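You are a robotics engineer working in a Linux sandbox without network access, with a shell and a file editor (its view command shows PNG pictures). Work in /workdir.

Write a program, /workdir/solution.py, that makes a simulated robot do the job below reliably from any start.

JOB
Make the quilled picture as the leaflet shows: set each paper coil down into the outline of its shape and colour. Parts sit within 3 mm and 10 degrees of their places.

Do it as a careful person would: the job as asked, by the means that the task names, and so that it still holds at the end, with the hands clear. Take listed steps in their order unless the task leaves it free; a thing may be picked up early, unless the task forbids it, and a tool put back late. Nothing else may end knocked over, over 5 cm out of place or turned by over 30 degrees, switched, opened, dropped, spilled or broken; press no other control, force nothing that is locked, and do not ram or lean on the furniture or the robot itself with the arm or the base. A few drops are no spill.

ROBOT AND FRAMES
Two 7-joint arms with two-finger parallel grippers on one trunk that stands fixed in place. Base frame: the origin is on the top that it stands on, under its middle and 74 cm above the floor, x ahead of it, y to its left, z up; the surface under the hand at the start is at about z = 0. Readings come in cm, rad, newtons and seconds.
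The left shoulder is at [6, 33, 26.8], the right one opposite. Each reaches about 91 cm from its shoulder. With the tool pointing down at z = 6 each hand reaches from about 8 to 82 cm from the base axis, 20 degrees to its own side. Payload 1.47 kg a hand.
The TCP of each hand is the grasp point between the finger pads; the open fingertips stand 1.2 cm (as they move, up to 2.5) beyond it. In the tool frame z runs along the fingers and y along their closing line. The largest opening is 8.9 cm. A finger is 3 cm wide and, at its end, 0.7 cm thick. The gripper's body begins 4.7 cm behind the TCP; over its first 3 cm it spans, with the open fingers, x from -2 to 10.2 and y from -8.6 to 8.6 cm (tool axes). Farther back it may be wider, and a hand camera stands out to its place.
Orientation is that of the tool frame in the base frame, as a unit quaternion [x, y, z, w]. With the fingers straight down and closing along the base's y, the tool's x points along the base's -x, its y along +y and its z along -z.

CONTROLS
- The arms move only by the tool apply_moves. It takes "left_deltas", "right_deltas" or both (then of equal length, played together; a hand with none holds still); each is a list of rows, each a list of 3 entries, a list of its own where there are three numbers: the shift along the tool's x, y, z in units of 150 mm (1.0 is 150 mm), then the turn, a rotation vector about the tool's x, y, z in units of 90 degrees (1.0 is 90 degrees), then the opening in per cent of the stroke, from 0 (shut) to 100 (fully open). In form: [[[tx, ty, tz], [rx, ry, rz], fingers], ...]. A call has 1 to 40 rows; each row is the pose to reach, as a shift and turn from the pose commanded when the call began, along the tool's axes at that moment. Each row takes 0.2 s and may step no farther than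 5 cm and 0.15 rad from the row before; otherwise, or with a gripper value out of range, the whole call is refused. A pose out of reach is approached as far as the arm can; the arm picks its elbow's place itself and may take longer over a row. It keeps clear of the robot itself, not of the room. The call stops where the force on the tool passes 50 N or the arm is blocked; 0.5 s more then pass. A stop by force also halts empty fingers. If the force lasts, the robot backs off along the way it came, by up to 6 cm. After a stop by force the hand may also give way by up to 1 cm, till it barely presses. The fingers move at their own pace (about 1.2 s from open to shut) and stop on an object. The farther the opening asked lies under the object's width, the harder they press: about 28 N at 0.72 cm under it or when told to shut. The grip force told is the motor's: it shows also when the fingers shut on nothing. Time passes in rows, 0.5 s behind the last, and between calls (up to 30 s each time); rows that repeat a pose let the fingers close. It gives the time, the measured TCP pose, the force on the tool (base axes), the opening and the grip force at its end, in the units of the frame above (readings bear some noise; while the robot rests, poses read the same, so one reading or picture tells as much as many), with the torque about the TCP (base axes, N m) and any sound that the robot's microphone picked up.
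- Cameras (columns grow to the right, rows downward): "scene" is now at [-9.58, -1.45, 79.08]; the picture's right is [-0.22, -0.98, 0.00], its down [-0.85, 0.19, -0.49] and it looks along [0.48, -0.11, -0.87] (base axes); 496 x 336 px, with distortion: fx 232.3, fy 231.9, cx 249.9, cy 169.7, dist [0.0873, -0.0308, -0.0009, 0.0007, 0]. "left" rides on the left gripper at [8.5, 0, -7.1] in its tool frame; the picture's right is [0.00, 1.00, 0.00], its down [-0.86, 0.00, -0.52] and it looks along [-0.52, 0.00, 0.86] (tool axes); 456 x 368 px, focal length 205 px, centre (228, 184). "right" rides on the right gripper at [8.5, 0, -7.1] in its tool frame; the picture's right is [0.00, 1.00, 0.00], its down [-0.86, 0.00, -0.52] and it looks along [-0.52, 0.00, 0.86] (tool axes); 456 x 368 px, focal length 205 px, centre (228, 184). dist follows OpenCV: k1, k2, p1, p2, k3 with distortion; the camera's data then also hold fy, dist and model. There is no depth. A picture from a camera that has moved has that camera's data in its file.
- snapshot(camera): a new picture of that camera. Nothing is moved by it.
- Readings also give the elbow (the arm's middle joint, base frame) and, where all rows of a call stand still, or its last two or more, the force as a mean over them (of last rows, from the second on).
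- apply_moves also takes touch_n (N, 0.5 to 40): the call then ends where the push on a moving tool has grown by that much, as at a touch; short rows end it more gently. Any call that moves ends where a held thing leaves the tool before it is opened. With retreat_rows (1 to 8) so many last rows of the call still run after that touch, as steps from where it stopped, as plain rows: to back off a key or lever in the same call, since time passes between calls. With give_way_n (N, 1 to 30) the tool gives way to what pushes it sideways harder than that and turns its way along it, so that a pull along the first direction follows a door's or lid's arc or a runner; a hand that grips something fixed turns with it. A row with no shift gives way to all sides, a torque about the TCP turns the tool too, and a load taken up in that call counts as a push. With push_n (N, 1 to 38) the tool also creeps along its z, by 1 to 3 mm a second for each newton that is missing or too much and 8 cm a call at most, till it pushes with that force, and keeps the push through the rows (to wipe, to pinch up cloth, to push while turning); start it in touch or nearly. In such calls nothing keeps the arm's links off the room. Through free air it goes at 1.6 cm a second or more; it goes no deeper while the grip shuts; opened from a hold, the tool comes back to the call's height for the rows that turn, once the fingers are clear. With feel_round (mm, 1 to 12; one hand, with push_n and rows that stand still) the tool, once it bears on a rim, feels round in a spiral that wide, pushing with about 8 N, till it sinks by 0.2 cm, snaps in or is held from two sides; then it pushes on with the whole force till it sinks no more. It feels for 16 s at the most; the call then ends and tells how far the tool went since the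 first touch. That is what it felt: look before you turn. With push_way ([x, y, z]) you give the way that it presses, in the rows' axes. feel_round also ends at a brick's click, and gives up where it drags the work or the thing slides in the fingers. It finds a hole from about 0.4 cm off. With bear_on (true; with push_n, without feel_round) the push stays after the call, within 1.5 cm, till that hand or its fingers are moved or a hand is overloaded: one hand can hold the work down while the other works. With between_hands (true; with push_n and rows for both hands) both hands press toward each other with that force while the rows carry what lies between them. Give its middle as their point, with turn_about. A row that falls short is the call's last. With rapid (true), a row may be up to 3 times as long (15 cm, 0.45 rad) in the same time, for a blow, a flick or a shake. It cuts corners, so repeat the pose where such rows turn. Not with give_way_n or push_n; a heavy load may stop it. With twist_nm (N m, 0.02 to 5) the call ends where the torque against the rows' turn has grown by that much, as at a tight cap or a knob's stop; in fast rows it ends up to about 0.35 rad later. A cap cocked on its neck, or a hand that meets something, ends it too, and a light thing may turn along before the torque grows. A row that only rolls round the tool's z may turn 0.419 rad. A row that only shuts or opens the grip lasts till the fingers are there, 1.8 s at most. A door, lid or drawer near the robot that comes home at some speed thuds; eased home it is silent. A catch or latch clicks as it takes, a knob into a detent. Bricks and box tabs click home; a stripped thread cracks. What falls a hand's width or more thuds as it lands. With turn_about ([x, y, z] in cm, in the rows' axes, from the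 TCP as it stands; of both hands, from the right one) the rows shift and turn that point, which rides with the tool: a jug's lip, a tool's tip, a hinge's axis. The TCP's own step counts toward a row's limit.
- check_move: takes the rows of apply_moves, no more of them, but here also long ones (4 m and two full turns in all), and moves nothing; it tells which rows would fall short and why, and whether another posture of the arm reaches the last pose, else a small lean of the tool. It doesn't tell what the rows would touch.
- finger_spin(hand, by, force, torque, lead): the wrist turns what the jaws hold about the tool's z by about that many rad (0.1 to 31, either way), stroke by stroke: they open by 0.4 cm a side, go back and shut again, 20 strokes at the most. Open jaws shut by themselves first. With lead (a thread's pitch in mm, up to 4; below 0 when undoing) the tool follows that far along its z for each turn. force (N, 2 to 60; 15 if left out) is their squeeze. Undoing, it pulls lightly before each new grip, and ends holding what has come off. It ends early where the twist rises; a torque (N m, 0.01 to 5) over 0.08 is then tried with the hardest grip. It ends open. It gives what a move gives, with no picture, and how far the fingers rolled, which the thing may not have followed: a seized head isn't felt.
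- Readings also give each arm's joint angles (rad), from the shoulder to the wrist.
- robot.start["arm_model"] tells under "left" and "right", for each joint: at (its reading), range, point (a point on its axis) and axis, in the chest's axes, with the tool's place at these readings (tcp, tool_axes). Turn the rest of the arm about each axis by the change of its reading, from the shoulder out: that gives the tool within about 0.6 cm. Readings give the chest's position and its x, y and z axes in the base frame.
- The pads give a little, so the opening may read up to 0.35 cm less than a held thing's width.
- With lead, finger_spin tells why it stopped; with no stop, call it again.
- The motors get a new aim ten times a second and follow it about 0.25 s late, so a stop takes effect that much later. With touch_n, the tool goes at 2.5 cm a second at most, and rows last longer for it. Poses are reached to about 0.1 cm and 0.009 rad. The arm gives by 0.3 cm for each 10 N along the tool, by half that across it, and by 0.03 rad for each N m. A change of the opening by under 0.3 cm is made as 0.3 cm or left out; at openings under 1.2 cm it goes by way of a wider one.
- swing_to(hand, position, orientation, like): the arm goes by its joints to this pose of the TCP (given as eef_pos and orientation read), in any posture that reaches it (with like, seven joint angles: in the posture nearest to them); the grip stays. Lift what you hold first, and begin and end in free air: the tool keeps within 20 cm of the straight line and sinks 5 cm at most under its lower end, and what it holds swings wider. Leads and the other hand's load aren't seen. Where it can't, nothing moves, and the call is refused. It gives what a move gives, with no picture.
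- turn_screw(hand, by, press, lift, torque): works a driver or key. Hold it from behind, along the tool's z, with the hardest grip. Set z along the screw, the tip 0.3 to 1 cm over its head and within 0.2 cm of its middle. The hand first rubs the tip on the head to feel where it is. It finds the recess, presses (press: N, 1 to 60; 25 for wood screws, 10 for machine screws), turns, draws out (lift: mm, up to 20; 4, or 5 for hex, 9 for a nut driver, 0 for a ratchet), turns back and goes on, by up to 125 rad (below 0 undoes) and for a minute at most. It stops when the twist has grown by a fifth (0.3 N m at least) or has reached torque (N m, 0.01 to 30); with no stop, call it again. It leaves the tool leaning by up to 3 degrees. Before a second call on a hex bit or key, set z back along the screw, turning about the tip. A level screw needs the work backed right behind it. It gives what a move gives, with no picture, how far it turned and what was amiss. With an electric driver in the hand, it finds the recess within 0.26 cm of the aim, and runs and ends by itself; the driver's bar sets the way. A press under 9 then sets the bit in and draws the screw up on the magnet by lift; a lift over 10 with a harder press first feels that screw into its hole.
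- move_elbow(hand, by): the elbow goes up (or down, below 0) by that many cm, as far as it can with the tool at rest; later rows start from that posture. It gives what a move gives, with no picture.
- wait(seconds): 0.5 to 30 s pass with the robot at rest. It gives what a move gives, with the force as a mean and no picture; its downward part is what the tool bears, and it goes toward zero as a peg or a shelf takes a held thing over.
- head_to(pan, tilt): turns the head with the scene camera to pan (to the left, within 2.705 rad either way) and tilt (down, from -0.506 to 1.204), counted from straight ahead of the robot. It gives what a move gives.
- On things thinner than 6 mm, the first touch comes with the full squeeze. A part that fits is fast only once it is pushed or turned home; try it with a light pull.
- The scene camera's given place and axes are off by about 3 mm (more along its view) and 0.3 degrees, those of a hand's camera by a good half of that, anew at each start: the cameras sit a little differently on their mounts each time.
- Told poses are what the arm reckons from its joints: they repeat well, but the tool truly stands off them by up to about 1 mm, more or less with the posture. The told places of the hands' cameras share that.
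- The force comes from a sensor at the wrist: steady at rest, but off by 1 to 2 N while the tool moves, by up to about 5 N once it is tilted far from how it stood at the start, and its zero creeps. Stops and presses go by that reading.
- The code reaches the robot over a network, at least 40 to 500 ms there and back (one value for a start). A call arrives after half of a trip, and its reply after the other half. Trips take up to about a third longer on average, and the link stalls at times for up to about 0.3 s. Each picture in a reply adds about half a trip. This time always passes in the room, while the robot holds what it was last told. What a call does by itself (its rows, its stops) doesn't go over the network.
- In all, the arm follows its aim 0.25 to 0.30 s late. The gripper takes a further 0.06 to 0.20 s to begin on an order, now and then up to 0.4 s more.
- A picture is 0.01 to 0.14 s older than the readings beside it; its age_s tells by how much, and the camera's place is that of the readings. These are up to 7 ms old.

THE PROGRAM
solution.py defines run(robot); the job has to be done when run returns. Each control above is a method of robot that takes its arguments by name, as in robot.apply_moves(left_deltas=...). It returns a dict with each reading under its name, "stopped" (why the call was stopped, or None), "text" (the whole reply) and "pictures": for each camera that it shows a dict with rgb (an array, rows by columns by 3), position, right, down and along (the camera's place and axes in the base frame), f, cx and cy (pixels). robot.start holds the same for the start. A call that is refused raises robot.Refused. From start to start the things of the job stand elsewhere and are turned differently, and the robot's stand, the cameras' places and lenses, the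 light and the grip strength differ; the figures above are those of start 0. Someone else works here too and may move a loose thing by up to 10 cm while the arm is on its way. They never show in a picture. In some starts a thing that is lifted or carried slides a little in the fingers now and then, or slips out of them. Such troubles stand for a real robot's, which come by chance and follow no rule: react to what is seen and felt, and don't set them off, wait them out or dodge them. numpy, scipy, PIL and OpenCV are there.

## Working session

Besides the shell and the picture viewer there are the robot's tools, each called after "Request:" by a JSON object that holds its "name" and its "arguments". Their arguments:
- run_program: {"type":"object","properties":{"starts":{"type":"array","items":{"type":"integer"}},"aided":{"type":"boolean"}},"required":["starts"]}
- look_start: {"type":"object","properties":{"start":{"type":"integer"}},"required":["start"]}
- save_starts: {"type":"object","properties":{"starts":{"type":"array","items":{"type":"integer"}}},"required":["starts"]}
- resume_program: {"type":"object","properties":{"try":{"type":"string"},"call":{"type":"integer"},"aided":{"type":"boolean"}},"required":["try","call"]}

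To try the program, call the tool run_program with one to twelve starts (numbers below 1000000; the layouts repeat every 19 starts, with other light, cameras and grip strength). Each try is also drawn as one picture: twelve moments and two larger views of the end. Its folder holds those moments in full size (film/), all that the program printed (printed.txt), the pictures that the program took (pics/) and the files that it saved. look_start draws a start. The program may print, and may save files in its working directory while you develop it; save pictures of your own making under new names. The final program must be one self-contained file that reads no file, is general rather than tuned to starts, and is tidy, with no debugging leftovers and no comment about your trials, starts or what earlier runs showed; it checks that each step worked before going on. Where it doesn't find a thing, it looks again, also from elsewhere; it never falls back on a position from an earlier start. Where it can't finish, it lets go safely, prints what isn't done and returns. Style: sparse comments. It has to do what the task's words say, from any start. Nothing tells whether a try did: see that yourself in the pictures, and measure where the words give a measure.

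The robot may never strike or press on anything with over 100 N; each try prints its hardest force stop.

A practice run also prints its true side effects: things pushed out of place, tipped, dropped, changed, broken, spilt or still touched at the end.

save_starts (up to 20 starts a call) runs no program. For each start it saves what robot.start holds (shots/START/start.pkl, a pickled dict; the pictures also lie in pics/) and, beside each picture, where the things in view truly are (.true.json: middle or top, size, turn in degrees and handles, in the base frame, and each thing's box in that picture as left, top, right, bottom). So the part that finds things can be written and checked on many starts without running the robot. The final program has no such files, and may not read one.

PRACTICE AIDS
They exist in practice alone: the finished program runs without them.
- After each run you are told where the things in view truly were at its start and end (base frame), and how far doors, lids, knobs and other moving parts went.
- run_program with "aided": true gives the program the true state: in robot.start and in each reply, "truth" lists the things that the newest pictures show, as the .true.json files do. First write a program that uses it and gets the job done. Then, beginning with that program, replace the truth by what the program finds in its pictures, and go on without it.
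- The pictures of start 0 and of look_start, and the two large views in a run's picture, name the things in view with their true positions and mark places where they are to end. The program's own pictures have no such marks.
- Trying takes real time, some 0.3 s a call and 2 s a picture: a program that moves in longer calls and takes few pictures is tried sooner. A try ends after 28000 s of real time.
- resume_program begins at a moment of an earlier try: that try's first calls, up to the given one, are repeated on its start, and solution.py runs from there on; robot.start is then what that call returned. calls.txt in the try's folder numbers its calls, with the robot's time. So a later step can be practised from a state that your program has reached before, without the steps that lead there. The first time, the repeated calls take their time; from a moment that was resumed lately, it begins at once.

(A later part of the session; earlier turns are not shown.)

```bash
cd /workdir; cat src/e_hand.py src/f_plan.py
```

```text
# ---------------------------------------------------------------- the hands

STROKE = 8.87
TRAVEL_Z, SWING_Z = 7.8, 12.5
UPPER_ARM, FOREARM, WRIST_OFFSET, WRIST_LENGTH = 29.77, 35.11, 7.6, 24.67
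NEAREST_WRIST, FARTHEST_WRIST = 14.0, 63.3
WRIST_TURN = math.radians(152)
ELBOW_ROOM = 49.5
POINT_DOWN = np.diag([1.0, -1.0, -1.0, 1.0])


def tool_pose(position, yaw, tilt=(0, 0)):
    """The tool pointing down with its camera toward yaw, then tilted by a level rotation vector."""
    return rigid(position, (tilt[0], tilt[1], 0)) @ rigid(turn=(0, 0, yaw)) @ POINT_DOWN


def yaw_and_tilt(tool):
    axis = np.cross((0, 0, -1), tool[:3, 2])
    tilt = unit(axis) * math.atan2(np.linalg.norm(axis), -tool[2, 2])
    return heading(rigid(turn=-tilt) @ tool), tilt[:2]


def backed_off(tool):
    """The tool drawn back along its own axis to the travel height."""
    return tool @ rigid((0, 0, min(-2.0, (TRAVEL_Z - tool[2, 3]) / tool[2, 2])))


def line(start, end, step):
    shift, turn = np.split(twist(inverse(start) @ end), 2)
    count = max(1, math.ceil(np.linalg.norm(shift) / step), math.ceil(np.linalg.norm(turn) / 0.1))
    return [start @ rigid(shift * k / count, turn * k / count) for k in range(1, count + 1)]


def body_points(opening):
    """Points over the lower faces of the camera, the finger links, the gripper's body and the wrist, in the tool frame."""
    faces = ((7, 10.4, 2.2, -4.5), (-2.2, 2.2, 4.8 + opening / 2, -3.5), (-4, 4, 5.5, -7), (-5.5, 5.5, 5.5, -13))
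    return np.array([(x, y, z) for x0, x1, half, z in faces for x in np.linspace(x0, x1, 3) for y in np.linspace(-half, half, 7)])


def hand_corners(opening):
    """Outermost points of the camera, the finger links, the body, the wrist and the fingertips, in the tool frame."""
    links, tips = 4.8 + opening / 2, 0.7 + opening / 2
    return np.vstack([box(7, 10.4, -2.2, 2.2, -4.5, -8), box(-2.2, 2.2, -links, links, -3.5, -8),
                      box(-4, 4, -5.5, 5.5, -7, -15), box(-6, 6, -6, 6, -20, -32), box(-1.5, 1.5, -tips, tips, 0, 2.5)])


def finger_points(opening):
    """Points over the end faces of both fingers and of their thicker roots, in the tool frame."""
    tip = fingertip(opening)
    across = [(0.0, tip), (0.35, tip), (0.7, tip), (1.0, tip - 1.5), (1.3, tip - 1.5), (2.6, tip - 3.2)]
    half = np.array([(x, opening / 2 + y, z) for x in np.linspace(-1.5, 1.5, 13) for y, z in across])
    return np.vstack([half, half * (1, -1, 1)])


class Arm:
    """The chain of joints, to foresee how the arm will move."""

    def __init__(self, start, side):
        model = start['arm_model'][side]
        self.readings, self.axes = np.array(model['at']), unit(model['axis'])
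        self.points = np.add(model['point'], start['chest position'])
        self.tool = rigid(np.add(model['tcp'], start['chest position']))
        self.tool[:3, :3] = Rotation.from_matrix(np.transpose(model['tool_axes'])).as_matrix()

    def posture(self, joints):
        """The tool's pose, and a point on each joint's axis with that axis."""
        T, points, axes = np.eye(4), [], []
        for point, axis, angle in zip(self.points, self.axes, joints - self.readings):
            points.append(carry(T, point))
            axes.append(T[:3, :3] @ axis)
            T = T @ rigid(point, axis * angle) @ rigid(-point)
        return T @ self.tool, np.array(points), np.array(axes)

    def follow(self, joints, poses, roll=None):
        """Joint angles along the poses, each by the least change; roll is the angle to bring the upper arm's own turn to."""
        track = [np.array(joints, float)]
        free = np.array([1, 1, roll is None, 1, 1, 1, 1])
        for k, goal in enumerate(poses):
            joints = track[-1].copy()
            if roll is not None:
                joints[2] += (roll - joints[2]) / (len(poses) - k)
            for share in (0.5, 1.0):
                tool, points, axes = self.posture(joints)
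                J = np.vstack([np.cross(axes, tool[:3, 3] - points).T / 100, axes.T]) * free
                error = np.r_[(goal[:3, 3] - tool[:3, 3]) / 100, twist(goal @ inverse(tool))[3:]]
                joints += share * J.T @ np.linalg.solve(J @ J.T + 1e-5 * np.eye(6), error)
            track.append(joints)
        return track[1:]


class Hand:
    def __init__(self, robot, side, table):
        self.robot, self.side, self.table = robot, side, table
        self.arm = Arm(robot.start, side)
        self.sign = 1 if side == 'left' else -1
        self.shoulder = np.array([6.0, 33.0 * self.sign, 26.8])
        self.correction, self.white = np.eye(4), None
        self.bias = np.zeros(3)
        self.opening = STROKE
        self.hold, self.parked = None, False
        self.read(robot.start)

    def read(self, reply):
        self.pose = rigid(self.bias + reply[self.side + '_eef_pos'],
                          Rotation.from_quat(reply[self.side + '_orientation']).as_rotvec())
        self.width, self.squeeze = reply[self.side + '_gripper_width'], reply[self.side + '_grip_force']
        self.joints = reply[self.side + '_joint angles']
        self.stopped = reply['stopped']

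    def snapshot(self):
        return self.robot.snapshot(camera=self.side)['pictures'][self.side]

    def look(self):
        view = View(self.snapshot(), self.white, self.correction, self.width)
        self.bias += 0.4 * np.clip(view.tool[:3, 3] - self.pose[:3, 3], -0.2, 0.2)
        self.pose = view.tool
        return view

    def grips(self):
        return self.squeeze > 4 and self.width > self.opening + 0.1

    # ------------------------------------------------------------ where the arm can go

    def bearing(self, point):
        return math.atan2(point[1] - self.shoulder[1], point[0] - self.shoulder[0])

    def across(self, point):
        """How far a point lies from the tray's middle toward this hand's own side."""
        return self.sign * carry(inverse(self.table.tray), point)[1]

    def turn(self, tool):
        """The wrist's turn: zero where the camera stands on the side away from the shoulder."""
        return wrap(yaw_and_tilt(tool)[0] - self.bearing(tool[:3, 3]))

    def wrist(self, tool):
        """The wrist joint's direction and distance from the arm's upright axis, and its height over the shoulder."""
        flange = tool[:3, 3] - WRIST_LENGTH * tool[:3, 2] - self.shoulder
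        way = unit(flange * (1, 1, 0))
        slope = math.atan2(-tool[:3, 2] @ way, -tool[2, 2])
        return way, flange @ way - WRIST_OFFSET * math.cos(slope), flange[2] + WRIST_OFFSET * math.sin(slope)

    def stretch(self, tool):
        return math.hypot(*self.wrist(tool)[1:])

    def cramped(self, tool):
        """By how much the tool is so near the shoulder that the arm folds up or puts its elbow to the right-hand wall."""
        way, radius, height = self.wrist(tool)
        span = math.hypot(radius, height)
        bend = math.acos(np.clip((UPPER_ARM ** 2 + span ** 2 - FOREARM ** 2) / (2 * UPPER_ARM * span), -1, 1))
        elbow = self.shoulder + UPPER_ARM * math.sin(math.atan2(radius, height) - bend) * way
        return max(NEAREST_WRIST - radius, self.toward_wall(elbow))

    def toward_wall(self, elbow):
        return -self.sign * self.across(elbow) - ELBOW_ROOM

    def strain(self, joints, poses):
        """By how much the elbow would come too near the wall on a route, or the upper arm or the wrist turn too far."""
        return max(max(self.toward_wall(self.arm.posture(q)[1][3]) - 0.7, 10 * (abs(q[2]) - 1.0), 10 * (abs(q[6]) - 2.95))
                   for q in self.arm.follow(joints, poses))

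    def reaches(self, tool, opening):
        return (abs(self.turn(tool)) <= WRIST_TURN and self.across(tool[:3, 3]) < 53 and self.stretch(tool) <= FARTHEST_WRIST
                and self.table.overhang(carry(tool, hand_corners(opening))) <= 0
                and max(self.cramped(tool), self.cramped(backed_off(tool))) <= 0)

    def fitted(self, position, turn, tilt=(0, 0), tight=-1.5, room=0.7):
        """The tool at this place and wrist turn, moved out from the shoulder and back from the leaflet as needed."""
        corners = hand_corners(max(self.opening, self.width))
        for _ in range(8):
            bearing = self.bearing(position)
            pose = tool_pose(position, bearing + turn, tilt)
            out, back = np.clip([self.cramped(pose) - tight, self.table.overhang(carry(pose, corners)) + room], 0, 4)
            if max(out, back) < 0.01:
                break
            position = position + out * np.array([math.cos(bearing), math.sin(bearing), 0]) - back * self.table.tray[:3, 0]
        return pose

    def path(self, start, end):
        """Poses from start to end that unwind the wrist the right way and bend round the shoulder and the leaflet."""
        corners = hand_corners(max(self.opening, self.width))
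        ends = np.array([np.r_[T[:3, 3], self.turn(T), yaw_and_tilt(T)[1], self.cramped(T),
                               -self.table.overhang(carry(T, corners))] for T in (start, end)])
        poses = []
        for t in np.linspace(0, 1, 61):
            state = ends[0] + t * (ends[1] - ends[0])
            spare = min(1.0, 8 * t, 8 * (1 - t))
            poses.append(self.fitted(state[:3], state[3], state[4:6], max(state[6], 0) - 1.3 * spare,
                                     min(state[7], 0) + 0.7 * spare))
        return poses

    def could_travel(self, end, last):
        dense = self.path(raised(self.pose, max(0.0, TRAVEL_Z - self.pose[2, 3])), end)
        reply = self.robot.check_move(**{self.side + '_deltas': self.rows(dense[10::10] + [last])})
        return 'every row is in reach' in reply['text']

    # ------------------------------------------------------------ moving

    def rows(self, poses):
        back = inverse(self.pose)
        rows, last = [], np.zeros(3)
        for pose in poses:
            step = twist(back @ pose)
            other_way = step[3:] - 2 * np.pi * unit(step[3:])
            last = min(step[3:], other_way, key=lambda turn: np.linalg.norm(turn - last))
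            rows.append([(step[:3] / 15).tolist(), (last / (np.pi / 2)).tolist(), 100 * self.opening / STROKE])
        return rows

    def play(self, poses, **options):
        for k in range(0, len(poses), 40):
            self.read(self.robot.apply_moves(**{self.side + '_deltas': self.rows(poses[k:k + 40])}, **options))
            if self.stopped:
                break

    def slide(self, end, step=1.5):
        self.play(line(self.pose, end, step))

    def set_opening(self, opening):
        self.opening = float(np.clip(opening, 0, STROKE))
        self.play([self.pose])

    def route(self, start, end, quick):
        poses = []
        if start[2, 3] < TRAVEL_Z - 0.3:
            poses = line(start, raised(start, TRAVEL_Z - start[2, 3]), 1.4)
            start = poses[-1]
            poses.append(start)
        dense = self.path(start, end)
        steps = np.array([twist(inverse(a) @ b) for a, b in zip(dense, dense[1:])])
        effort = np.maximum(np.linalg.norm(steps[:, :3], axis=1) / 4.4,
                            np.linalg.norm(steps[:, 3:], axis=1) / (0.24 if quick else 0.135))
        done = np.r_[0, np.cumsum(effort + 1e-6)]
        ease = min(0.35, done[-1] / 3)
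        marks = np.r_[np.linspace(ease, done[-1] - ease, math.ceil(done[-1] - 2 * ease) + 1), done[-1]]
        for place in np.interp(marks, done, np.arange(len(dense))):
            k = min(int(place), len(steps) - 1)
            poses.append(dense[k] @ rigid(*np.split(steps[k] * (place - k), 2)))
        return poses

    def straighten(self, end):
        """Swings the elbow, which drifts aside as the hand moves about, to where the way to a pose strains the arm least."""
        place = np.r_[self.pose[:2, 3], max(self.pose[2, 3], SWING_Z)]
        ways = [self.route(self.pose, self.fitted(place, self.turn(self.pose), tight=-out), False) for out in (3, 6, 9)]
        self.play(min(ways, key=lambda way: round(max(0.0, self.strain(self.joints, way)), 1)))
        pose = self.fitted(self.pose[:3, 3], np.clip(self.sign * self.joints[6], -2.2, 2.2), tight=-3.0)
        way, onward = line(self.pose, pose, 2.0) + [pose] * 8, self.route(pose, end, True)
        postures = [self.arm.follow(self.joints, way, roll)[-1] for roll in np.arange(-0.6, 0.61, 0.2)]
        like = min(postures, key=lambda q: max(self.strain(q, [pose] + onward), -3.0) + abs(q[2]))
        with contextlib.suppress(self.robot.Refused):
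            self.read(self.robot.swing_to(hand=self.side, position=pose[:3, 3].tolist(), like=like.tolist(),
                                          orientation=Rotation.from_matrix(pose[:3, :3]).as_quat().tolist()))

    def travel(self, end):
        """Rises clear of the coils and goes to a pose at or above the travel height; tells whether it got there."""
        quick = self.hold is None
        near = np.abs(twist(inverse(self.pose) @ end) / (3, 3, 3, 0.3, 0.3, 0.3)).max() < 1
        if not near and self.strain(self.joints, self.route(self.pose, end, quick)) > 0:
            self.straighten(end)
        self.play(self.route(self.pose, end, quick), rapid=quick)
        miss = twist(inverse(self.pose) @ end)
        return np.linalg.norm(miss[:3]) < 0.8 and np.linalg.norm(miss[3:]) < 0.06
# ---------------------------------------------------------------- choosing a grip

Grasp = namedtuple('Grasp', 'cost coil hand tool width opening hold plain')
Target = namedtuple('Target', 'cost outline rest')
RELEASE = 0.45
DRAWN_BACK = rigid((0, 0, -1.8))
LEAST_GAP = 0.18
DETOUR_COST = 25.0
CROSSING = 14.0


def clearance(obstacles, tool, opening, but=None):
    points = carry(tool, finger_points(opening))
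    return min(block.gap(points) for block in obstacles if but is None or block.owner is not but)


def tightness(gap):
    return 25 * max(0.0, 0.7 - gap) ** 2 + 40 * (gap < LEAST_GAP)


def nearby(obstacles, point):
    return [block for block in obstacles if block.gap(np.array([[point[0], point[1], -9.0]])) < 7]


def among(tool, poses, distance, turn):
    return any(apart(tool, T) < distance and np.abs(tool - T)[:3, :3].max() < turn for T in poses)


def travel_cost(hand, start, end):
    return max(apart(start, end) / 22, abs(hand.turn(start) - hand.turn(end)) / 0.8)


def leaning(direction, degrees):
    return math.radians(degrees) * np.array([-math.sin(direction), math.cos(direction)])


def needed_lean(hand, point):
    """The least outward lean of the tool, in degrees, that keeps the wrist far enough from the arm's own base."""
    bearing = hand.bearing(point)
    for degrees in [0] + list(range(4, 40, 2)):
        tool = tool_pose(point, bearing, leaning(bearing, degrees)) @ rigid((0, 0, -2.4))
        if max(hand.cramped(tool), hand.cramped(backed_off(tool))) < (-0.8 if degrees else 0.0):
            break
    return degrees


def by_faces(hold):
    return abs(hold[1, 2]) > 0.72


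def settled(hold):
    """A coil's pose in the tool frame once the flat pads have squared it up."""
    axis = hold[:3, 2]
    return nudged(hold, np.r_[0, 0, 0, np.cross(axis, unit(axis * ((0, 1, 0) if by_faces(hold) else (1, 0, 1))))])


def approaches(coil, hand):
    """Attitudes of the tool, at the coil's place, with their costs."""
    point = coil.pose[:3, 3]
    bearing, least = hand.bearing(point), needed_lean(hand, point)
    along = math.atan2(coil.pose[1, 2], coil.pose[0, 2]) + np.pi / 2 if coil.lying else heading(coil.pose)
    for extra in (0, 6, 12) if least else (0,):
        for degrees in range(0, 360, 15):
            askew = degrees % 180 != 0 and (coil.lying or KINDS[coil.colour].form != 'round')
            yield tool_pose(point, along + math.radians(degrees), leaning(bearing, least + extra)), 2 * askew + extra / 2


def finger_places(coil, faces):
    """Shifts of the fingers across their width, and depths beyond the line of contact, each with its cost."""
    shifts, depths = {0: 0, 0.5: 0.6, -0.5: 0.6, 0.95: 2.5, -0.95: 2.5}, {0.8: 0, 0.42: 5}
    if faces:
        return shifts | {1.3: 6, -1.3: 6, 2.0: 10, -2.0: 10}, {0.45: 0, 0.8: 4, 1.2: 10, 0.25: 12}
    if coil.lying:
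        return {0.8: 0, 0.3: 4}, {0.42: 0, 0.25: 4}
    if coil.oriented[2, 2] < 0:
        return shifts, {0.35: 0}
    return (shifts | {1.3: 8, -1.3: 8}, depths | {0.25: 12}) if coil.examined else (shifts, depths)


def grasps(coil, hand):
    """Ways for the hand to take a coil by its upper part; a lying one is taken by its ends or by its faces."""
    body = np.linspace(*coil.solid.reshape(2, -1, 3), 9)
    pointed = KINDS[coil.colour].form in ('petal', 'wing')
    for axes, cost in approaches(coil, hand):
        roll = abs(axes[:3, 1] @ coil.pose[:3, 2])
        faces = roll > 0.72
        if faces != coil.lying and (faces or pointed):
            continue
        rings = carry(inverse(axes), body)
        edge = np.array([ring[ring[:, 2].argmin()] for ring in rings[::8]]) if faces else rings[4 if coil.lying else -1]
        one, other = edge[edge[:, 1].argmin()], edge[edge[:, 1].argmax()]
        width = other[1] - one[1]
        turning = abs(other[0] - one[0]) > 0.2 * width
        plain = lean(axes) < 0.02 and not coil.examined and not turning and coil.oriented[2, 2] > 0
        cost += (15 if coil.examined else 40) * math.sqrt(max(0.0, min(roll ** 2, 1 - roll ** 2)))
        cost += 25 * turning + 4 * max(0.0, abs(hand.turn(axes)) - 2.2) + 16 * (faces and not pointed)
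        cost += 8 * (width > max(KINDS[coil.colour].width, COIL_HEIGHT) + 0.4)
        shifts, depths = finger_places(coil, faces)
        for shift, depth in itertools.product(shifts, depths):
            x, z = (one[0] + other[0]) / 2 + shift, max(one[2], other[2]) + depth
            between = rings[(rings[..., 2] < z + 0.1) & (np.abs(rings[..., 0] - x) < 1.7)]
            if len(between) < 6 or between[:, 2].min() > z - 0.2:
                continue
            span = np.r_[between[:, 1], one[1], other[1]]
            tool = axes @ rigid((x, (span.min() + span.max()) / 2, z - fingertip(width)))
            repeats = sum(apart(tool, old) < 1 and abs(wrap(heading(tool) - heading(old))) < 0.4 for old in coil.failed)
            hold = settled(inverse(tool) @ coil.oriented)
            backward = coil.top is not None and coil.lying and hold[0, 2] < -0.5
            for spare, extra in ((1.1, 0), (0.6, 2.5)):
                yield Grasp(cost + shifts[shift] + depths[depth] + extra + 12 * repeats + 30 * backward, coil, hand, tool,
                            width, np.ptp(span) + spare, hold, plain)


def twins(colour):
    """Turns about its own axis after which a coil looks the same."""
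    step = {'round': 20, 'leaf': 180, 'oval': 180}.get(KINDS[colour].form, 360)
    return [flat(0, 0, 0, math.radians(degrees)) for degrees in range(0, 360, step)]


def setting_poses(hold, opening):
    """Tool poses that put the held coil on the mat over the origin: as near to right side up as can be, then less so."""
    axis = hold.pose[:3, 2] * (1 if hold.oriented else math.copysign(1, hold.pose[:3, 2] @ (0.5, 0, -1)))
    hinge = np.array([1, 0, 0]) if axis[2] > 0.7 else unit(np.cross(axis, (0, 0, -1)))
    if hold.rolls:
        sides = (1,) if hold.oriented and by_faces(hold.pose) else (1, -1)
        angles, fall = [side * angle for angle in (0.94, 0.9, 0.86, 0.8) for side in sides] + [0.0], 0.08
    else:
        needed = math.acos(min(1.0, -axis[2]))
        angles, fall = [min(needed, 1.05)] + [angle for angle in (0.92, 0.8, 0.65, 0.45, 0.25, 0.0) if angle < needed], 0.8
    for angle in angles:
        attitude = POINT_DOWN @ rigid(turn=angle * hinge)
        bottom = carry(attitude, hold.solid)[:, 2].min()
        lowest = min(bottom, carry(attitude, finger_points(opening))[:, 2].min())
        if bottom - lowest < fall or angle == 0:
            yield rigid(np.r_[-carry(attitude, hold.pose[:3, 3])[:2], MAT_Z - lowest]) @ attitude


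class Planner:
    """Weighs grips and outlines against each other for the table as it lies now; costs are roughly seconds."""

    def __init__(self, table):
        self.table = table
        self.obstacles = table.obstacles()
        self.round_outline = {}

    def has_room(self, hand, tool, opening):
        """Whether the arm reaches a pose with the hand's body and camera clear of all that is on the table."""
        points = carry(tool, body_points(opening))
        low = points[points[:, 2] < 5.0]
        clear = not len(low) or all(block.gap(low) > (1.4 if block.top > MAT_Z + 0.1 else 0.1) for block in self.obstacles)
        return clear and hand.reaches(tool, opening)

    def target(self, hand, colour, hold, width, start):
        """The best empty outline for a coil held like this, or None."""
        options = []
        for index in self.table.empty_outlines(colour):
            rest = self.table.board @ seat(index)
            for twin in twins(colour):
                tool = rest @ twin @ inverse(hold)
                cost = travel_cost(hand, start, tool) + 4 * max(0.0, abs(hand.turn(tool)) - 2.2)
                options.append((cost + 0.5 * max(0.0, hand.stretch(tool) - 56), index, twin, tool))
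        best = None
        for cost, index, twin, tool in sorted(options, key=lambda option: option[0]):
            if best and cost >= best.cost:
                break
            if not hand.reaches(tool, width + RELEASE):
                continue
            if index not in self.round_outline:
                self.round_outline[index] = nearby(self.obstacles, tool[:3, 3])
            blocks = self.round_outline[index]
            gap = min(clearance(blocks, tool, width), clearance(blocks, tool, width + RELEASE))
            beside = [block for block in blocks if block.owner]
            cost += tightness(clearance(beside, tool, width + RELEASE)) if beside else 0
            if gap > LEAST_GAP and (not best or cost < best.cost):
                best = Target(cost, index, seat(index) @ twin)
        return best

    def grasp(self, coils, hands, barred=()):
        """The best grip on any of the coils, and whether it also serves to set the coil into an outline."""
        options = []
        for coil in coils:
            blocks = nearby(self.obstacles, coil.pose[:3, 3])
            for hand in hands:
                if hand.across(coil.pose[:3, 3]) > -CROSSING:
                    options += [(g.cost + 3 * hand.parked + 0.6 * travel_cost(hand, hand.pose, g.tool), g, blocks)
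                                for g in grasps(coil, hand)]
        best = (np.inf, None, False)
        for cost, g, blocks in sorted(options, key=lambda option: option[0]):
            if cost + 1 >= best[0]:
                break
            if among(g.tool, barred, 2, 0.08):
                continue
            gap = min(clearance(blocks, g.tool, opening, g.coil) for opening in (g.width, g.opening))
            if gap > -0.2 and self.has_room(g.hand, g.tool, g.opening):
                target = g.plain and self.target(g.hand, g.coil.colour, g.hold, g.width, g.tool)
                cost += tightness(gap) + (target.cost if target else DETOUR_COST)
                best = min(best, (cost, g, bool(target)), key=lambda option: option[0])
        return best[1:]

    def free_places(self, hand):
        blocks = [block for block in self.obstacles if block.top > MAT_Z + 0.1]
        options = []
        for x, y in itertools.product(np.arange(-11, 11.1, 1.5), np.arange(-36, 36.1, 1.5)):
            point = carry(self.table.tray, (x, y, 0))
            room = min(block.gap(point[None] - (0, 0, 9)) for block in blocks)
            if room > 3.3 and hand.sign * y > -CROSSING and hand.cramped(tool_pose(point + (0, 0, TRAVEL_Z), 0)) < -1.5:
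                cost = apart(rigid(point), hand.pose) / 20 + 1.5 * max(0.0, 5 - room) + max(0.0, abs(y) - 22) / 8
                options.append((cost, point))
        return [point for _, point in sorted(options, key=lambda option: option[0])]

    def spot(self, hand, hands, barred):
        """A tool pose that puts the held coil on a free part of the mat, handy for what comes next; or None."""
        hold, places, opening = hand.hold, self.free_places(hand), hand.width + hand.hold.spare
        for setting in setting_poses(hold, opening):
            options = []
            for point in places:
                tools = [flat(*point, math.radians(degrees)) @ setting for degrees in range(0, 360, 30)]
                for tool in sorted(tools, key=lambda tool: abs(hand.turn(tool) - 0.6 * hand.turn(hand.pose))):
                    if tool[:3, 2] @ hand.wrist(tool)[0] > 0.35 - 0.9 * (lean(tool) > 0.6) or among(tool, barred, 6, 0.4):
                        continue
                    if self.has_room(hand, tool, opening) and self.has_room(hand, tool @ DRAWN_BACK, opening):
                        options.append(tool)
                        if self.grasp([hold.put_down(tool)], hands)[1]:
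                            return tool
                if len(options) > 60:
                    break
            if options:
                return options[0]
        return None
```

```bash
cd /workdir; cat src/g_job.py
```

```text
# ---------------------------------------------------------------- the job

# Places to look from: x and y in the tray's frame, height, and the direction in which the camera stands out (degrees).
VIEWPOINTS = ((0, 22, 15, 90), (9, 10, 14, 180), (-8, 24, 16, 0), (-13, 8, 16, 0), (0, 0, 13, 90), (-6, 40, 18, 0),
              (4, 38, 16, -90), (10, 26, 16, 180))
PARKING = (3, 38, 15, 90)
HEAD_POSES = ((0.0, 1.05), (0.45, 1.0), (-0.45, 1.0), (0.0, 0.75))
IN_HAND = (0.15, 0.05, 0.02, 1e-4, 1e-4, 0.08)
TILTED = (0.15, 0.1, 0.2, 0.03, 0.1, 0.15)
MOST_TURNINGS = 8
SEATED, BLOCKED = 0.16, 0.8  # heights left at a touch; between them the coil has met the rim
NUDGES = ((0, 0), (-0.07, 0), (0, 0.07), (0, -0.07), (0.07, 0))


class Stuck(Exception):
    pass


class Hold:
    """A coil between the fingers: its pose in the tool frame and its latest picture.

    The pose may be exact enough for an outline; where it is oriented, its z is known to point out of the right side.
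    """

    def __init__(self, colour, pose, view, exact, oriented):
        self.colour, self.pose, self.view, self.exact, self.oriented = colour, pose, view, exact, oriented
        self.solid = carry(pose, prism(colour))
        self.rolls = by_faces(pose) or (oriented and pose[2, 2] > 0.7)
        self.spare = 0.2 if self.rolls else 1.0

    def slid(self, view):
        before, self.view = self.view, view.from_tool()
        return shifted(before, self.view, self.colour, self.pose)

    def put_down(self, tool):
        """The coil as it will rest on the mat when let go with the tool in this pose."""
        T = tool @ self.pose
        righted = rigid(turn=lean(T) * unit(np.cross(T[:3, 2], (0, 0, T[2, 2])))) @ T
        return Coil(self.colour, flat(T[0, 3], T[1, 3], MAT_Z + COIL_HEIGHT / 2, heading(righted)), 30.0)


class Job:
    def __init__(self, robot):
        self.robot = robot
        self.table = Table(None, None)
        self.hands = [Hand(robot, side, self.table) for side in ('left', 'right')]
        self.misses, self.turnings = Counter(), Counter()
        self.spirals, self.fallen = {}, set()

    def over_tray(self, hand, x, y, z, yaw):
        """A tool pose given in the tray's frame, mirrored for the right hand."""
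        position = carry(self.table.tray, (x, hand.sign * y, z))
        return hand.fitted(position, np.clip(wrap(hand.sign * math.radians(yaw) - hand.bearing(position)), -2.4, 2.4))

    def park(self, hand):
        for _ in range(3):
            if hand.parked:
                return
            hand.parked = hand.travel(self.over_tray(hand, *PARKING))
        if not hand.parked:
            raise Stuck(f'the {hand.side} hand does not get out of the way')

    def make_room(self, hand):
        """Only one hand at a time works over the tray."""
        self.park(self.hands[hand is self.hands[0]])
        hand.parked = False

    def hand_for(self, point):
        return max(self.hands, key=lambda hand: hand.across(point) + 2 * CROSSING * (not hand.parked))

    # ------------------------------------------------------------ finding things

    def find_board(self):
        picture = self.robot.start['pictures']['scene']
        for pan, tilt in HEAD_POSES + ((None, None),):
            view = View(picture, np.median(picture['rgb']))
            board, _ = search_board(view, (33, 0), 28, 0.35, np.radians(np.arange(0, 360, 5)))
            board, match = search_board(view, board[:2, 3], 1.5, 0.2, fan(board, 4, 1))
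            white = canvas_white(view, board)
            if match > 0.4 and white is not None:
                self.table.board, self.table.tray = board, search_tray(View(picture, white), board)
                return
            if pan is not None:
                self.robot.head_to(pan=pan, tilt=tilt)
                picture = self.robot.snapshot(camera='scene')['pictures']['scene']
        raise Stuck('the board is not in sight')

    def calibrate(self, hand):
        """Learns the hand camera's colours and true place from pictures of the board all round."""
        shots = []
        turns = np.radians([-135, -45, 45, 135]) * (-1 if hand.turn(hand.pose) > 0 else 1)
        for turn in np.r_[turns, turns[::-1] * 0.8, turns * 0.6]:
            hand.travel(hand.fitted(self.table.board[:3, 3] + (0, 0, 9.5), turn))
            picture = hand.snapshot()
            view = View(picture, np.median(picture['rgb']), opening=hand.width)
            board = track_board(view, self.table.board)
            white = canvas_white(view, board)
            if white is None:
                continue
            view = View(picture, white, opening=hand.width)
            board = fit_board(view, board, view.cover((), 3))
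            if board is not None:
                self.table.board = level(board)
                shots = [shot for shot in shots if apart(shot[3], board) < 1.2] + [(picture, white, view, board)]
            if len(shots) == 4:
                pictures, whites, views, boards = zip(*shots)
                hand.white = np.median(whites, 0)
                hand.correction, self.table.board = fit_mount(views, boards)
                return [View(picture, hand.white, hand.correction, hand.width) for picture in pictures]
        raise Stuck(f'the {hand.side} camera does not make out the board')

    def prepare(self):
        self.find_board()
        views = []
        for hand in self.hands:
            hand.opening = 3.0
        for hand in self.hands:
            self.make_room(hand)
            views += self.calibrate(hand)
            hand.travel(self.over_tray(hand, *VIEWPOINTS[0]))
            views.append(hand.look())
            self.park(hand)
            views.append(hand.look())
        self.table.tray = fit_tray(views, self.table.tray)
        for view in views:
            self.table.update(view)

    def see_board(self, hand, view):
        """The board's exact pose in a picture taken over it, or None; follows the board if it has been moved."""
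        table = self.table
        held = [carry(view.tool, hand.hold.solid)] if hand.hold else []
        board = fit_board(view, table.board, table.screen(view, held))
        if board is None and table.on_board(view.tool[:3, 3]):
            before, table.board = table.board, track_board(view, table.board)
            board = fit_board(view, table.board, table.screen(view, held))
            table.board = before
        if board is not None:
            table.board = level(board)
        return board

    def look(self, hand):
        view = hand.look()
        self.see_board(hand, view)
        self.table.update(view, [carry(view.tool, hand.hold.solid)] if hand.hold else [])
        return view

    def look_round(self, hand, point, height):
        """Three pictures of a place from different sides."""
        self.make_room(hand)
        hand.opening, views = 7.0, []
        for turn in np.array([-1.7, 0, 1.7]) * (-1 if hand.turn(hand.pose) > 0 else 1):
            hand.travel(hand.fitted(np.r_[point[:2], height], turn))
            views.append(self.look(hand))
        return views

    def examine(self, colour, point):
        """Finds out how a coil lies that is not standing plainly on the mat, somewhere near a point."""
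        for _ in range(3):
            coil = self.table.locate(self.look_round(self.hand_for(point), point, 9.5), colour, point)
            if coil is None or apart(coil.pose, rigid(point)) < 4:
                return
            coil.doubt()
            point = coil.pose[:3, 3]

    def wanted(self, colours):
        """Loose coils to take next: any that lie on the board come before those of these colours."""
        coils = [coil for coil in self.table.coils if len(coil.failed) < 6]
        return ([coil for coil in coils if self.table.on_board(coil.pose[:3, 3]) and coil.distance < 25]
                or [coil for coil in coils if coil.colour in colours])

    def search(self, colours):
        for hand in sorted(self.hands, key=lambda hand: hand.parked):
            self.make_room(hand)
            hand.opening = 6.0
            for viewpoint in VIEWPOINTS:
                hand.travel(self.over_tray(hand, *viewpoint))
                self.look(hand)
                if self.wanted(colours):
                    return
        for colour, x in itertools.product(colours, (-6, 6)):
            if not self.wanted(colours):
                self.examine(colour, carry(self.table.board, (x, 0, 0)))

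    # ------------------------------------------------------------ picking

    def choose(self, coils, barred):
        """The best grip that the arm can reach without meeting the robot itself."""
        planner = Planner(self.table)
        for _ in range(40):
            grasp = planner.grasp(coils, self.hands, barred)[0]
            if grasp is None:
                break
            self.make_room(grasp.hand)
            nearest = min(apart(grasp.tool, rigid(hand.shoulder)) for hand in self.hands)
            if (lean(grasp.tool) < 0.02 and nearest > 25) or grasp.hand.could_travel(backed_off(grasp.tool), grasp.tool):
                return grasp
            barred.append(grasp.tool)
        return None

    def pick(self, colours):
        """Takes up a loose coil; gives the hand that holds it, or None."""
        table, barred, seen = self.table, [], None
        for _ in range(16):
            if not self.wanted(colours):
                self.search(colours)
            coils = self.wanted(colours)
            if not coils:
                return None
            doubtful = [coil for coil in coils if table.doubtful(coil)]
            if doubtful:
                self.examine(doubtful[0].colour, doubtful[0].pose[:3, 3])
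                continue
            neighbours = [other for other in table.coils if 0 < apart(other.pose, coils[0].pose) < 5]
            grasp = self.choose(coils, barred) or self.choose(neighbours, barred)
            if grasp is None:
                coil = coils[0]
                coil.failed += [coil.pose] * 2
                coil.doubt()
                continue
            hand, coil, above = grasp.hand, grasp.coil, backed_off(grasp.tool)
            offset = twist(inverse(hand.pose) @ above)
            hand.opening = grasp.opening
            if seen == (hand, coil) and np.linalg.norm(offset[:3]) < 1.3 and np.linalg.norm(offset[3:]) < 0.3:
                if self.grip(grasp):
                    return hand
                coil.failed.append(grasp.tool)
                coil.doubt()
            if not hand.travel(above):
                barred.append(grasp.tool)
            view = self.look(hand)
            seen = (hand, coil) if coil.examined or coil.view is view else None
            if not seen:
                coil.doubt()
        return None

    def grip(self, grasp):
        """Goes down and closes the fingers; tells whether they hold what was expected."""
        hand, coil = grasp.hand, grasp.coil
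        above, near = backed_off(grasp.tool), grasp.tool @ rigid((0, 0, -1.4))
        hand.play(line(hand.pose, above, 0.7) + line(above, near, 1.5) + line(near, grasp.tool, 0.5), touch_n=6)
        if np.linalg.norm(hand.pose[:3, 3] - grasp.tool[:3, 3]) < 0.35:
            hand.set_opening(grasp.width - 0.4)
            while not grasp.plain and not hand.grips() and hand.opening > min(KINDS[coil.colour].width, COIL_HEIGHT) - 0.4:
                hand.set_opening(hand.opening - 0.5)
            if hand.grips() and (not grasp.plain or abs(hand.width - grasp.width) < 0.2):
                hand.hold = self.measure_hold(grasp)
                self.table.coils.remove(coil)
                return True
            hand.set_opening(max(grasp.opening, hand.width + RELEASE))
        hand.slide(backed_off(hand.pose))
        return False

    def measure_hold(self, grasp):
        """Lifts the coil out of its own shadow and finds how it sits in the fingers."""
        hand, coil = grasp.hand, grasp.coil
        below = hand.look().from_tool()
        guess = settled(inverse(hand.pose) @ coil.oriented)
        guess[1, 3] = grasp.hold[1, 3]
        hand.slide(backed_off(hand.pose), 1.4)
        view = hand.look().from_tool()
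        pose, agree = fit_coil([view], coil.colour, guess, IN_HAND if grasp.plain else TILTED, reaches=(3, 1.5, 1.5))
        exact = grasp.plain and agree > 0.45 and not shifted(below, view, coil.colour, pose)
        if exact and self.upside_down(coil.colour, view, pose):
            return Hold(coil.colour, pose @ TURNED_OVER, view, exact=False, oriented=True)
        return Hold(coil.colour, pose, view, exact, oriented=coil.top is not None)

    def upside_down(self, colour, view, pose):
        """Compares a coil that may have tumbled with the first one of its colour; tight round coils show no spiral."""
        if colour not in self.fallen:
            self.spirals[colour] = grain(view, pose, (0.7, 0.5), 0.02)
            return False
        telling = colour in self.spirals and KINDS[colour].form != 'round'
        return telling and self.turnings[colour] < MOST_TURNINGS and mirrored(view, pose, self.spirals[colour])

    # ------------------------------------------------------------ putting down

    def still_holds(self, hand):
        """If the coil has left the fingers, looks for it where it fell."""
        if hand.grips():
            return True
        colour, hand.hold = hand.hold.colour, None
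        self.fallen.add(colour)
        self.examine(colour, hand.pose[:3, 3])
        return False

    def let_go(self, hand, spare):
        hand.set_opening(hand.width + spare)
        hand.hold = None
        clear = hand.pose @ DRAWN_BACK
        hand.play(line(hand.pose, clear, 0.6) + line(clear, raised(clear, max(0.0, TRAVEL_Z - clear[2, 3])), 1.5))

    def place(self, hand):
        """Sets the held coil into an outline; where that can't be done from this grip, stands it on the mat."""
        table, hold, left = self.table, hand.hold, 0.0
        for _ in range(7):
            target = hold.exact and Planner(table).target(hand, hold.colour, hold.pose, hand.width, hand.pose)
            if not target:
                break
            hand.travel(raised(table.board @ target.rest @ inverse(hold.pose), 2.4))
            if not self.still_holds(hand):
                return
            view = hand.look()
            if hold.slid(view):
                break
            board = self.see_board(hand, view)
            if board is None:
                hand.travel(raised(hand.pose, 5.0))
                view = hand.look()
                board = self.see_board(hand, view)
            if board is None or apart(board @ target.rest, view.tool @ hold.pose) > 1.0:
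                continue
            rest = level(board) @ target.rest
            rest[:3, 3] = (board @ target.rest)[:3, 3]
            nudge = carry(board @ seat(target.outline), NUDGES[self.misses[target.outline] % len(NUDGES)] + (0,))
            left = self.insert(hand, rigid(nudge - rest[:3, 3]) @ rest @ inverse(hold.pose))
            if left < SEATED and hand.grips() and self.seated(hand, target):
                self.let_go(hand, RELEASE)
                table.filled.add(target.outline)
                if table.vacant(target.outline, [self.look(hand)]):
                    table.filled.remove(target.outline)
                    self.examine(hold.colour, rest[:3, 3])
                return
            self.misses[target.outline] += 1
            hand.slide(raised(hand.pose, 1.2), 0.6)
            if not SEATED <= left <= BLOCKED:
                break
        self.set_down(hand)
        for colour in table.missing() if left > BLOCKED else ():
            self.examine(colour, rest[:3, 3])

    def insert(self, hand, goal):
        """Lowers the coil into the outline; gives the height that is left when it touches."""
        high, low, rim = raised(goal, hand.pose[2, 3] - goal[2, 3]), raised(goal, 1.0), raised(goal, 0.8)
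        hand.play(line(hand.pose, high, 0.5) + line(high, low, 0.5), touch_n=5)
        if not hand.stopped:
            hand.play([low, rim] + line(rim, raised(goal, -0.15), 0.12), touch_n=4)
        return hand.pose[2, 3] - goal[2, 3]

    def seated(self, hand, target):
        """Whether the coil has come down inside its outline without tipping or sliding in the fingers."""
        view = hand.look()
        self.see_board(hand, view)
        inside = apart(self.table.board @ target.rest, view.tool @ hand.hold.pose) < 0.3
        return not hand.hold.slid(view) and inside

    def over_free_place(self, hand):
        """Carries the coil over a free part of the mat; gives the pose in which to let go, or None if it was lost."""
        barred = []
        for _ in range(12):
            if not self.still_holds(hand):
                return None
            goal = Planner(self.table).spot(hand, self.hands, barred)
            if goal is None:
                break
            above, coil = raised(goal, max(4.0, TRAVEL_Z - goal[2, 3])), hand.hold.put_down(goal)
            if (lean(goal) < 0.3 or hand.could_travel(above, goal)) and hand.travel(above) and hand.grips():
                self.look(hand)
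                if all(apart(other.pose, coil.pose) > 4.0 for other in self.table.coils):
                    return goal
            barred.append(goal)
        raise Stuck('the mat has no free place')

    def set_down(self, hand):
        goal = self.over_free_place(hand)
        if goal is None:
            return
        coil = hand.hold.put_down(goal)
        self.turnings[coil.colour] += hand.hold.oriented
        if hand.hold.oriented and self.turnings[coil.colour] < MOST_TURNINGS:
            coil.top = (goal @ hand.hold.pose)[:3, 2]
        self.table.coils.append(coil)
        near = raised(goal, 1.6)
        hand.play(line(hand.pose, near, 1.2) + line(near, raised(goal, -0.5), 0.17), touch_n=4)
        self.let_go(hand, hand.hold.spare)

    # ------------------------------------------------------------ the whole picture

    def do_step(self, step):
        """Fills the outlines of one step of the leaflet; gives up after three fruitless attempts to get a coil."""
        fruitless = 0
        for _ in range(16 + 4 * sum(len(self.table.empty_outlines(colour)) for colour in step)):
            colours = [colour for colour in step if self.table.empty_outlines(colour)]
            if not colours or fruitless == 3:
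                return
            hand = self.pick(colours)
            if hand is None:
                fruitless += 1
                for coil in self.table.coils:
                    coil.failed = coil.failed[-2:]
            elif hand.hold.colour in colours:
                self.place(hand)
            else:
                self.set_down(hand)

    def inspect(self):
        """Looks the picture over; outlines that have lost their coil count as empty again."""
        centre = self.table.board[:3, 3]
        views = self.look_round(self.hand_for(centre), centre, 12.0)
        self.table.filled -= {index for index in self.table.filled if self.table.vacant(index, views)}

    def make_picture(self):
        self.prepare()
        for _ in range(3):
            for step in LEAFLET_STEPS:
                self.do_step(step)
            self.inspect()
            if len(self.table.filled) == len(OUTLINES):
                return

    def clear_hands(self):
        for hand in sorted(self.hands, key=lambda hand: hand.hold is None):
            if hand.hold:
                try:
                    self.set_down(hand)
                except (Stuck, self.robot.Refused):
                    hand.play(line(hand.pose, raised(hand.pose, 3.0 - hand.pose[2, 3]), 0.4), touch_n=4)
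                    self.let_go(hand, 1.0)
            if self.table.tray is not None:
                with contextlib.suppress(Stuck, self.robot.Refused):
                    self.park(hand)


def run(robot):
    job = Job(robot)
    try:
        job.make_picture()
    except Exception as reason:
        print('Stopped early:', repr(reason))
    job.clear_hands()
    empty = [OUTLINES[i][0] for i in range(len(OUTLINES)) if i not in job.table.filled]
    print('Not done, these outlines are still empty: ' + ', '.join(empty) if empty else 'All coils sit in their outlines.')
```

View /workdir/start0/pics/000_scene.png

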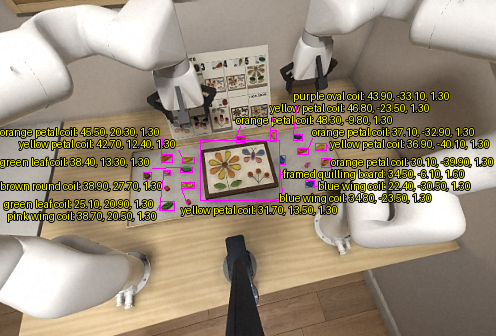

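```bash
cd /workdir; cat devlog.py dev_tail.py; cat t80.py; cat t84.py; cat tr.sh; ls runs | tail -30
```

```text
import pickle
np.set_printoptions(precision=2,suppress=True,linewidth=200)
LIMIT=[1500]
class Logged:
    def __init__(s,robot): s._r=robot; s.start=robot.start; s.Refused=robot.Refused; s.log=[('start',{},robot.start)]; s.t=0
    def __getattr__(s,n):
        def f(**kw):
            if s.t>LIMIT[0]: LIMIT[0]=1e9; raise Stuck('time limit')
            try: r=getattr(s._r,n)(**kw)
            except s.Refused as e:
                _say(f'REFUSED {n} {e}',True); raise
            s.log.append((n,kw,r)); s.t=r.get('time',s.t)
            if r.get('stopped') and 'as was asked' not in str(r['stopped']): _say(f"STOP {n} {r['stopped']}",True)
            return r
        return f
    def save(s): pickle.dump(s.log,open('log.pkl','wb'))
import time,re,traceback
def _trace(cls,name,fmt):
    f=getattr(cls,name)
    def g(self,*a,**k):
        t0=time.process_time(); r=f(self,*a,**k); m=fmt(self,r,*a,**k); dt=time.process_time()-t0
        if m: _say(f'{name} {m}')
        return r
    setattr(cls,name,g)
_LINES=[]
def _say(m,loud=False):
    s=f'[{len(ROBOT.log)-1} {ROBOT.t:.0f}s] {m}'; _LINES.append(s)
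    if loud: print(s)
def _coils(T): return ' '.join(f'{c.colour[:2]}({c.pose[0,3]:.0f},{c.pose[1,3]:.0f})'+('L' if lean(c.pose)>.5 else '') for c in T.coils)
def _prep(j,r):
    T=j.table; s=f'board {T.board[:2,3]} {math.degrees(heading(T.board)):.1f} tray {T.tray[:2,3]} {math.degrees(heading(T.tray)):.1f} coils {len(T.coils)} '+_coils(T)
    ROBOT.cal={h.side:(h.white,h.correction) for h in j.hands}; ROBOT.cal['table']=(T.board,T.tray); pickle.dump(ROBOT.cal,open('cal.pkl','wb'))
    return s+''.join(f'\n    {h.side} {twist(h.correction)*10} {h.white}' for h in j.hands)
_trace(Job,'prepare',_prep)
_trace(Job,'grip',lambda j,r,g:f"{r} {g.hand.side} {g.coil.colour} at {g.coil.pose[:3,3]} tilt {math.degrees(lean(g.coil.pose)):.0f} sc {g.coil.score:.2f} cost {g.cost:.1f} lean {math.degrees(lean(g.tool)):.0f} turn {math.degrees(g.hand.turn(g.tool)):.0f} w {g.width:.2f}/{g.hand.width:.2f} F {g.hand.squeeze}"+(f" exact {g.hand.hold.exact} d {twist(inverse(g.hold)@g.hand.hold.pose)*10}" if r else ' FAILED'))
_trace(Job,'set_down',lambda j,r,h:f"{h.side} {h.pose[:3,3]} lean {math.degrees(lean(h.pose)):.0f}")
_trace(Job,'search',lambda j,r,c:f"SEARCH {c} -> {_coils(j.table)}")
_trace(Job,'examine',lambda j,r,c,p:f"EXAMINE {c} {p}")
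_trace(Table,'locate',lambda t,r,v,c,p:f"{c} "+(f"{r.pose[:3,3]} tilt {math.degrees(lean(r.pose)):.0f} yaw {math.degrees(heading(r.pose)):.0f} agree {r.score:.2f}" if r else 'NONE'))
_trace(Table,'vacant',lambda t,r,i,v:f"VACANT {i}" if r else '')
_trace(Job,'inspect',lambda j,r:f"filled {len(j.table.filled)}")
_trace(Job,'see_board',lambda j,r,h,v:'UNSEEN' if r is None and j.table.on_board(v.tool[:3,3],-1) else '')
_trace(Job,'still_holds',lambda j,r,h:'' if r else f"LOST {h.pose[:3,3]}")
_trace(Job,'insert',lambda j,r,h,g:f"{r<SEATED} {h.hold.colour} dz {h.pose[2,3]-g[2,3]:.2f} at {g[:2,3]}"+('' if r<SEATED else ' MISS'))
_trace(Job,'seated',lambda j,r,h,t:'' if r else 'NOT SEATED')
_trace(Job,'choose',lambda j,r,c,b:'' if r else 'NO GRASP '+' '.join(f'{x.colour} {x.pose[:3,3]}' for x in c))
_trace(Hand,'could_travel',lambda h,r,*a:'' if r else 'no '+ROBOT.log[-1][2]['text'][:200].replace('\n',' '))
_trace(Hand,'travel',lambda h,r,e:'' if r else f"SHORT {h.side} {e[:3,3]} {h.pose[:3,3]} {ROBOT.log[-1][2]['text'][:200]!r}")
_mir=mirrored
def mirrored(view,T,sample):
    field=grain(view,T,(0.85,0.65),0.02); r=_mir(view,T,sample)
    _say(f"mirrored {'FLIPPED' if r else 'no'} {[round(float(max(cv2.matchTemplate(field,np.rot90(i,k).copy(),cv2.TM_CCOEFF_NORMED).max() for k in (0,2))),2) for i in (sample,sample[::-1])]}"); return r
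_disp=shifted
def shifted(a,b,c,T):
    r=_disp(a,b,c,T)
    if r: _say(f'shifted {c} SLID')
    return r
_mp=Job.make_picture
def _mp2(self):
    try: _mp(self)
    except Stuck: raise
    except Exception: _LINES.append(traceback.format_exc()); print('CRASH',traceback.format_exc()[-400:]); raise
Job.make_picture=_mp2
_run=run
def run(robot):
    global ROBOT
    ROBOT=Logged(robot); t0=time.process_time()
    try: _run(ROBOT)
    except Exception: _LINES.append(traceback.format_exc()); print('CRASH',traceback.format_exc()[-300:])
    finally:
        ROBOT.save(); press=''
        for i,(n,kw,r) in enumerate(ROBOT.log):
            if n=='swing_to': _LINES.append(f'[{i}] swing {kw["hand"]} like {np.round(kw["like"],2)} -> {r[kw["hand"]+"_joint angles"]} from {ROBOT.log[i-1][2].get(kw["hand"]+"_joint angles")}')
            m=re.search(r'hardest press[^\n]*',r.get('text',''))
            if m and m.group(0)!=press: press=m.group(0); _LINES.append(f'[{i}] PRESS {press[:160]}')
        cal=ROBOT.__dict__.get('cal'); el=[(-carry(inverse(cal['table'][1]),r[s+'_elbow'])[1],i) for i,(n,kw,r) in enumerate(ROBOT.log) for s in ('right',) if cal and s+'_elbow' in r]
        if el: _LINES.append(f'[0] elbow {max(el)}')
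        open('trace.txt','w').write('\n'.join(_LINES)+'\n')
        keys=('FAILED','SEARCH','EXAMINE','LOST','MISS','NOT SEATED','NO GRASP','SHORT','SLID','set_down','] swing','PRESS','VACANT','UNSEEN','DROP','FLIPPED')
        print({k:n for k in keys if (n:=sum(k in l for l in _LINES))},f'sim {ROBOT.t:.0f}s cpu {time.process_time()-t0:.0f}s calls {len(ROBOT.log)}')
from lib import *
import re
for d in sorted(glob.glob('runs/02[67]_*')):
    L=pickle.load(open(d+'/log.pkl','rb')); lines=open(d+'/trace.txt').read().split('\n')
    for n,l in enumerate(lines):
        if 'SLID' not in l and 'UNSEEN' not in l: continue
        k=int(l.split()[0][1:]); side=L[k][1]['camera']; P=np.array(L[k-1][2][side+'_eef_pos'])
        c=l.split()[3]
        T=[t for t in L[k][2].get('truth',[]) if t['name'].startswith(c+' ')]
        t=min(T,key=lambda t:np.linalg.norm(t['centre']-P),default=None)
        ns='NOT SEATED' in lines[n+1]
        print(d[5:],k,side,c,'NS' if ns else '',lines[n-1].split()[6] if ns else '',P[2].round(1),t and (t['tilt'],t['centre'][2]),'UNSEEN' if 'UNSEEN' in l else '')
from lib import *
import lib
G=lib.__dict__
H=pickle.load(open('lifted.pkl','rb'))
for h in H: h['v']=unpack(h['view'])
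def make(spread=0.06,w=0.85,chroma=0.0,lum=1.0,power=0.5):
    def edge_matches(view, colour, T, mask, reach):
        points, pixels, normals = silhouette(view, colour, T)
        keep = view.clear(pixels, mask)
        points, pixels, normals = points[keep], pixels[keep], normals[keep]
        if not len(points):
            return points, pixels, normals, 0
        offsets, inner, outer = both_sides(view, pixels, normals, reach)
        tint = KINDS[colour].tint
        contrast = lum*np.linalg.norm(inner - outer, axis=-1) / (np.linalg.norm(inner + outer, axis=-1) + 0.15)
        hue=lambda c:c/(c.sum(-1,keepdims=True)+0.1)
        if chroma: 
            d=hue(inner)-hue(outer); contrast=contrast+chroma*np.linalg.norm(d-d.mean(-1,keepdims=True),axis=-1)
        score = contrast**power * likeness(inner, tint, 0.09) * (1 - w * likeness(outer, tint, spread))
        shift, best = peak(score, offsets)
        pixels = pixels + normals * step_middle(view, pixels, normals, shift)[:, None]
        found = best > 0.12
        return points[found], pixels[found], normals[found], len(points)
    return edge_matches
def ev(name,**kw):
    G['edge_matches']=make(**kw); rows={}
    for h in H:
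        g=h['true'].copy(); g[1,3]=0 if abs(g[0,0])>0.9 else g[1,3]
        p,a=fit_coil([h['v']],h['colour'],g,IN_HAND,reaches=(3,1.5,1.5))
        e=twist(inverse(h['true'])@p)[[0,1,5]]*(10,10,57.3); tip=int(round(p[0,0])) if h['colour'] in('yellow','orange') else 9
        if tip: rows.setdefault((h['colour'][:2],tip),[]).append(np.r_[e,a])
    print(name,kw,' | '.join(f"{k[0]}{k[1] if k[1]<9 else ''} {np.mean(r,0)[0]:.2f} {np.mean(r,0)[2]:.1f}±{np.std(r,0)[2]:.2f} a{np.mean(r,0)[3]:.2f}" for k,r in sorted(rows.items())))
ev('base'); ev('s',spread=0.1); ev('s',spread=0.14,w=0.95); ev('c',chroma=3,lum=0.3); ev('c',chroma=4,lum=0.0);ev('c',chroma=2,lum=0.5,spread=0.1)
#!/bin/bash
# tr.sh run from to
grep -v "swing" runs/$1/trace.txt | tail -n +4 | awk -v a=${2:-0} -v b=${3:-99999} '{k=substr($1,2)+0; if(k>=a&&k<=b) print}' | sed -e 's/ exact True d.*//' -e 's/ tilt 0 / /' -e 's/ F [0-9.]*//' -e 's/  */ /g' | cut -c1-${W:-150}
024_start11
024_start14
024_start5
024_start8
025_start19
025_start21
025_start22
025_start23
025_start25
025_start31
025_start34
025_start35
025_start36
025_start37
026_start20
026_start23
026_start24
026_start25
026_start26
026_start27
026_start28
026_start29
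026_start30
026_start32
026_start33
026_start34
027_start15
027_start17
027_start23
027_start28
```

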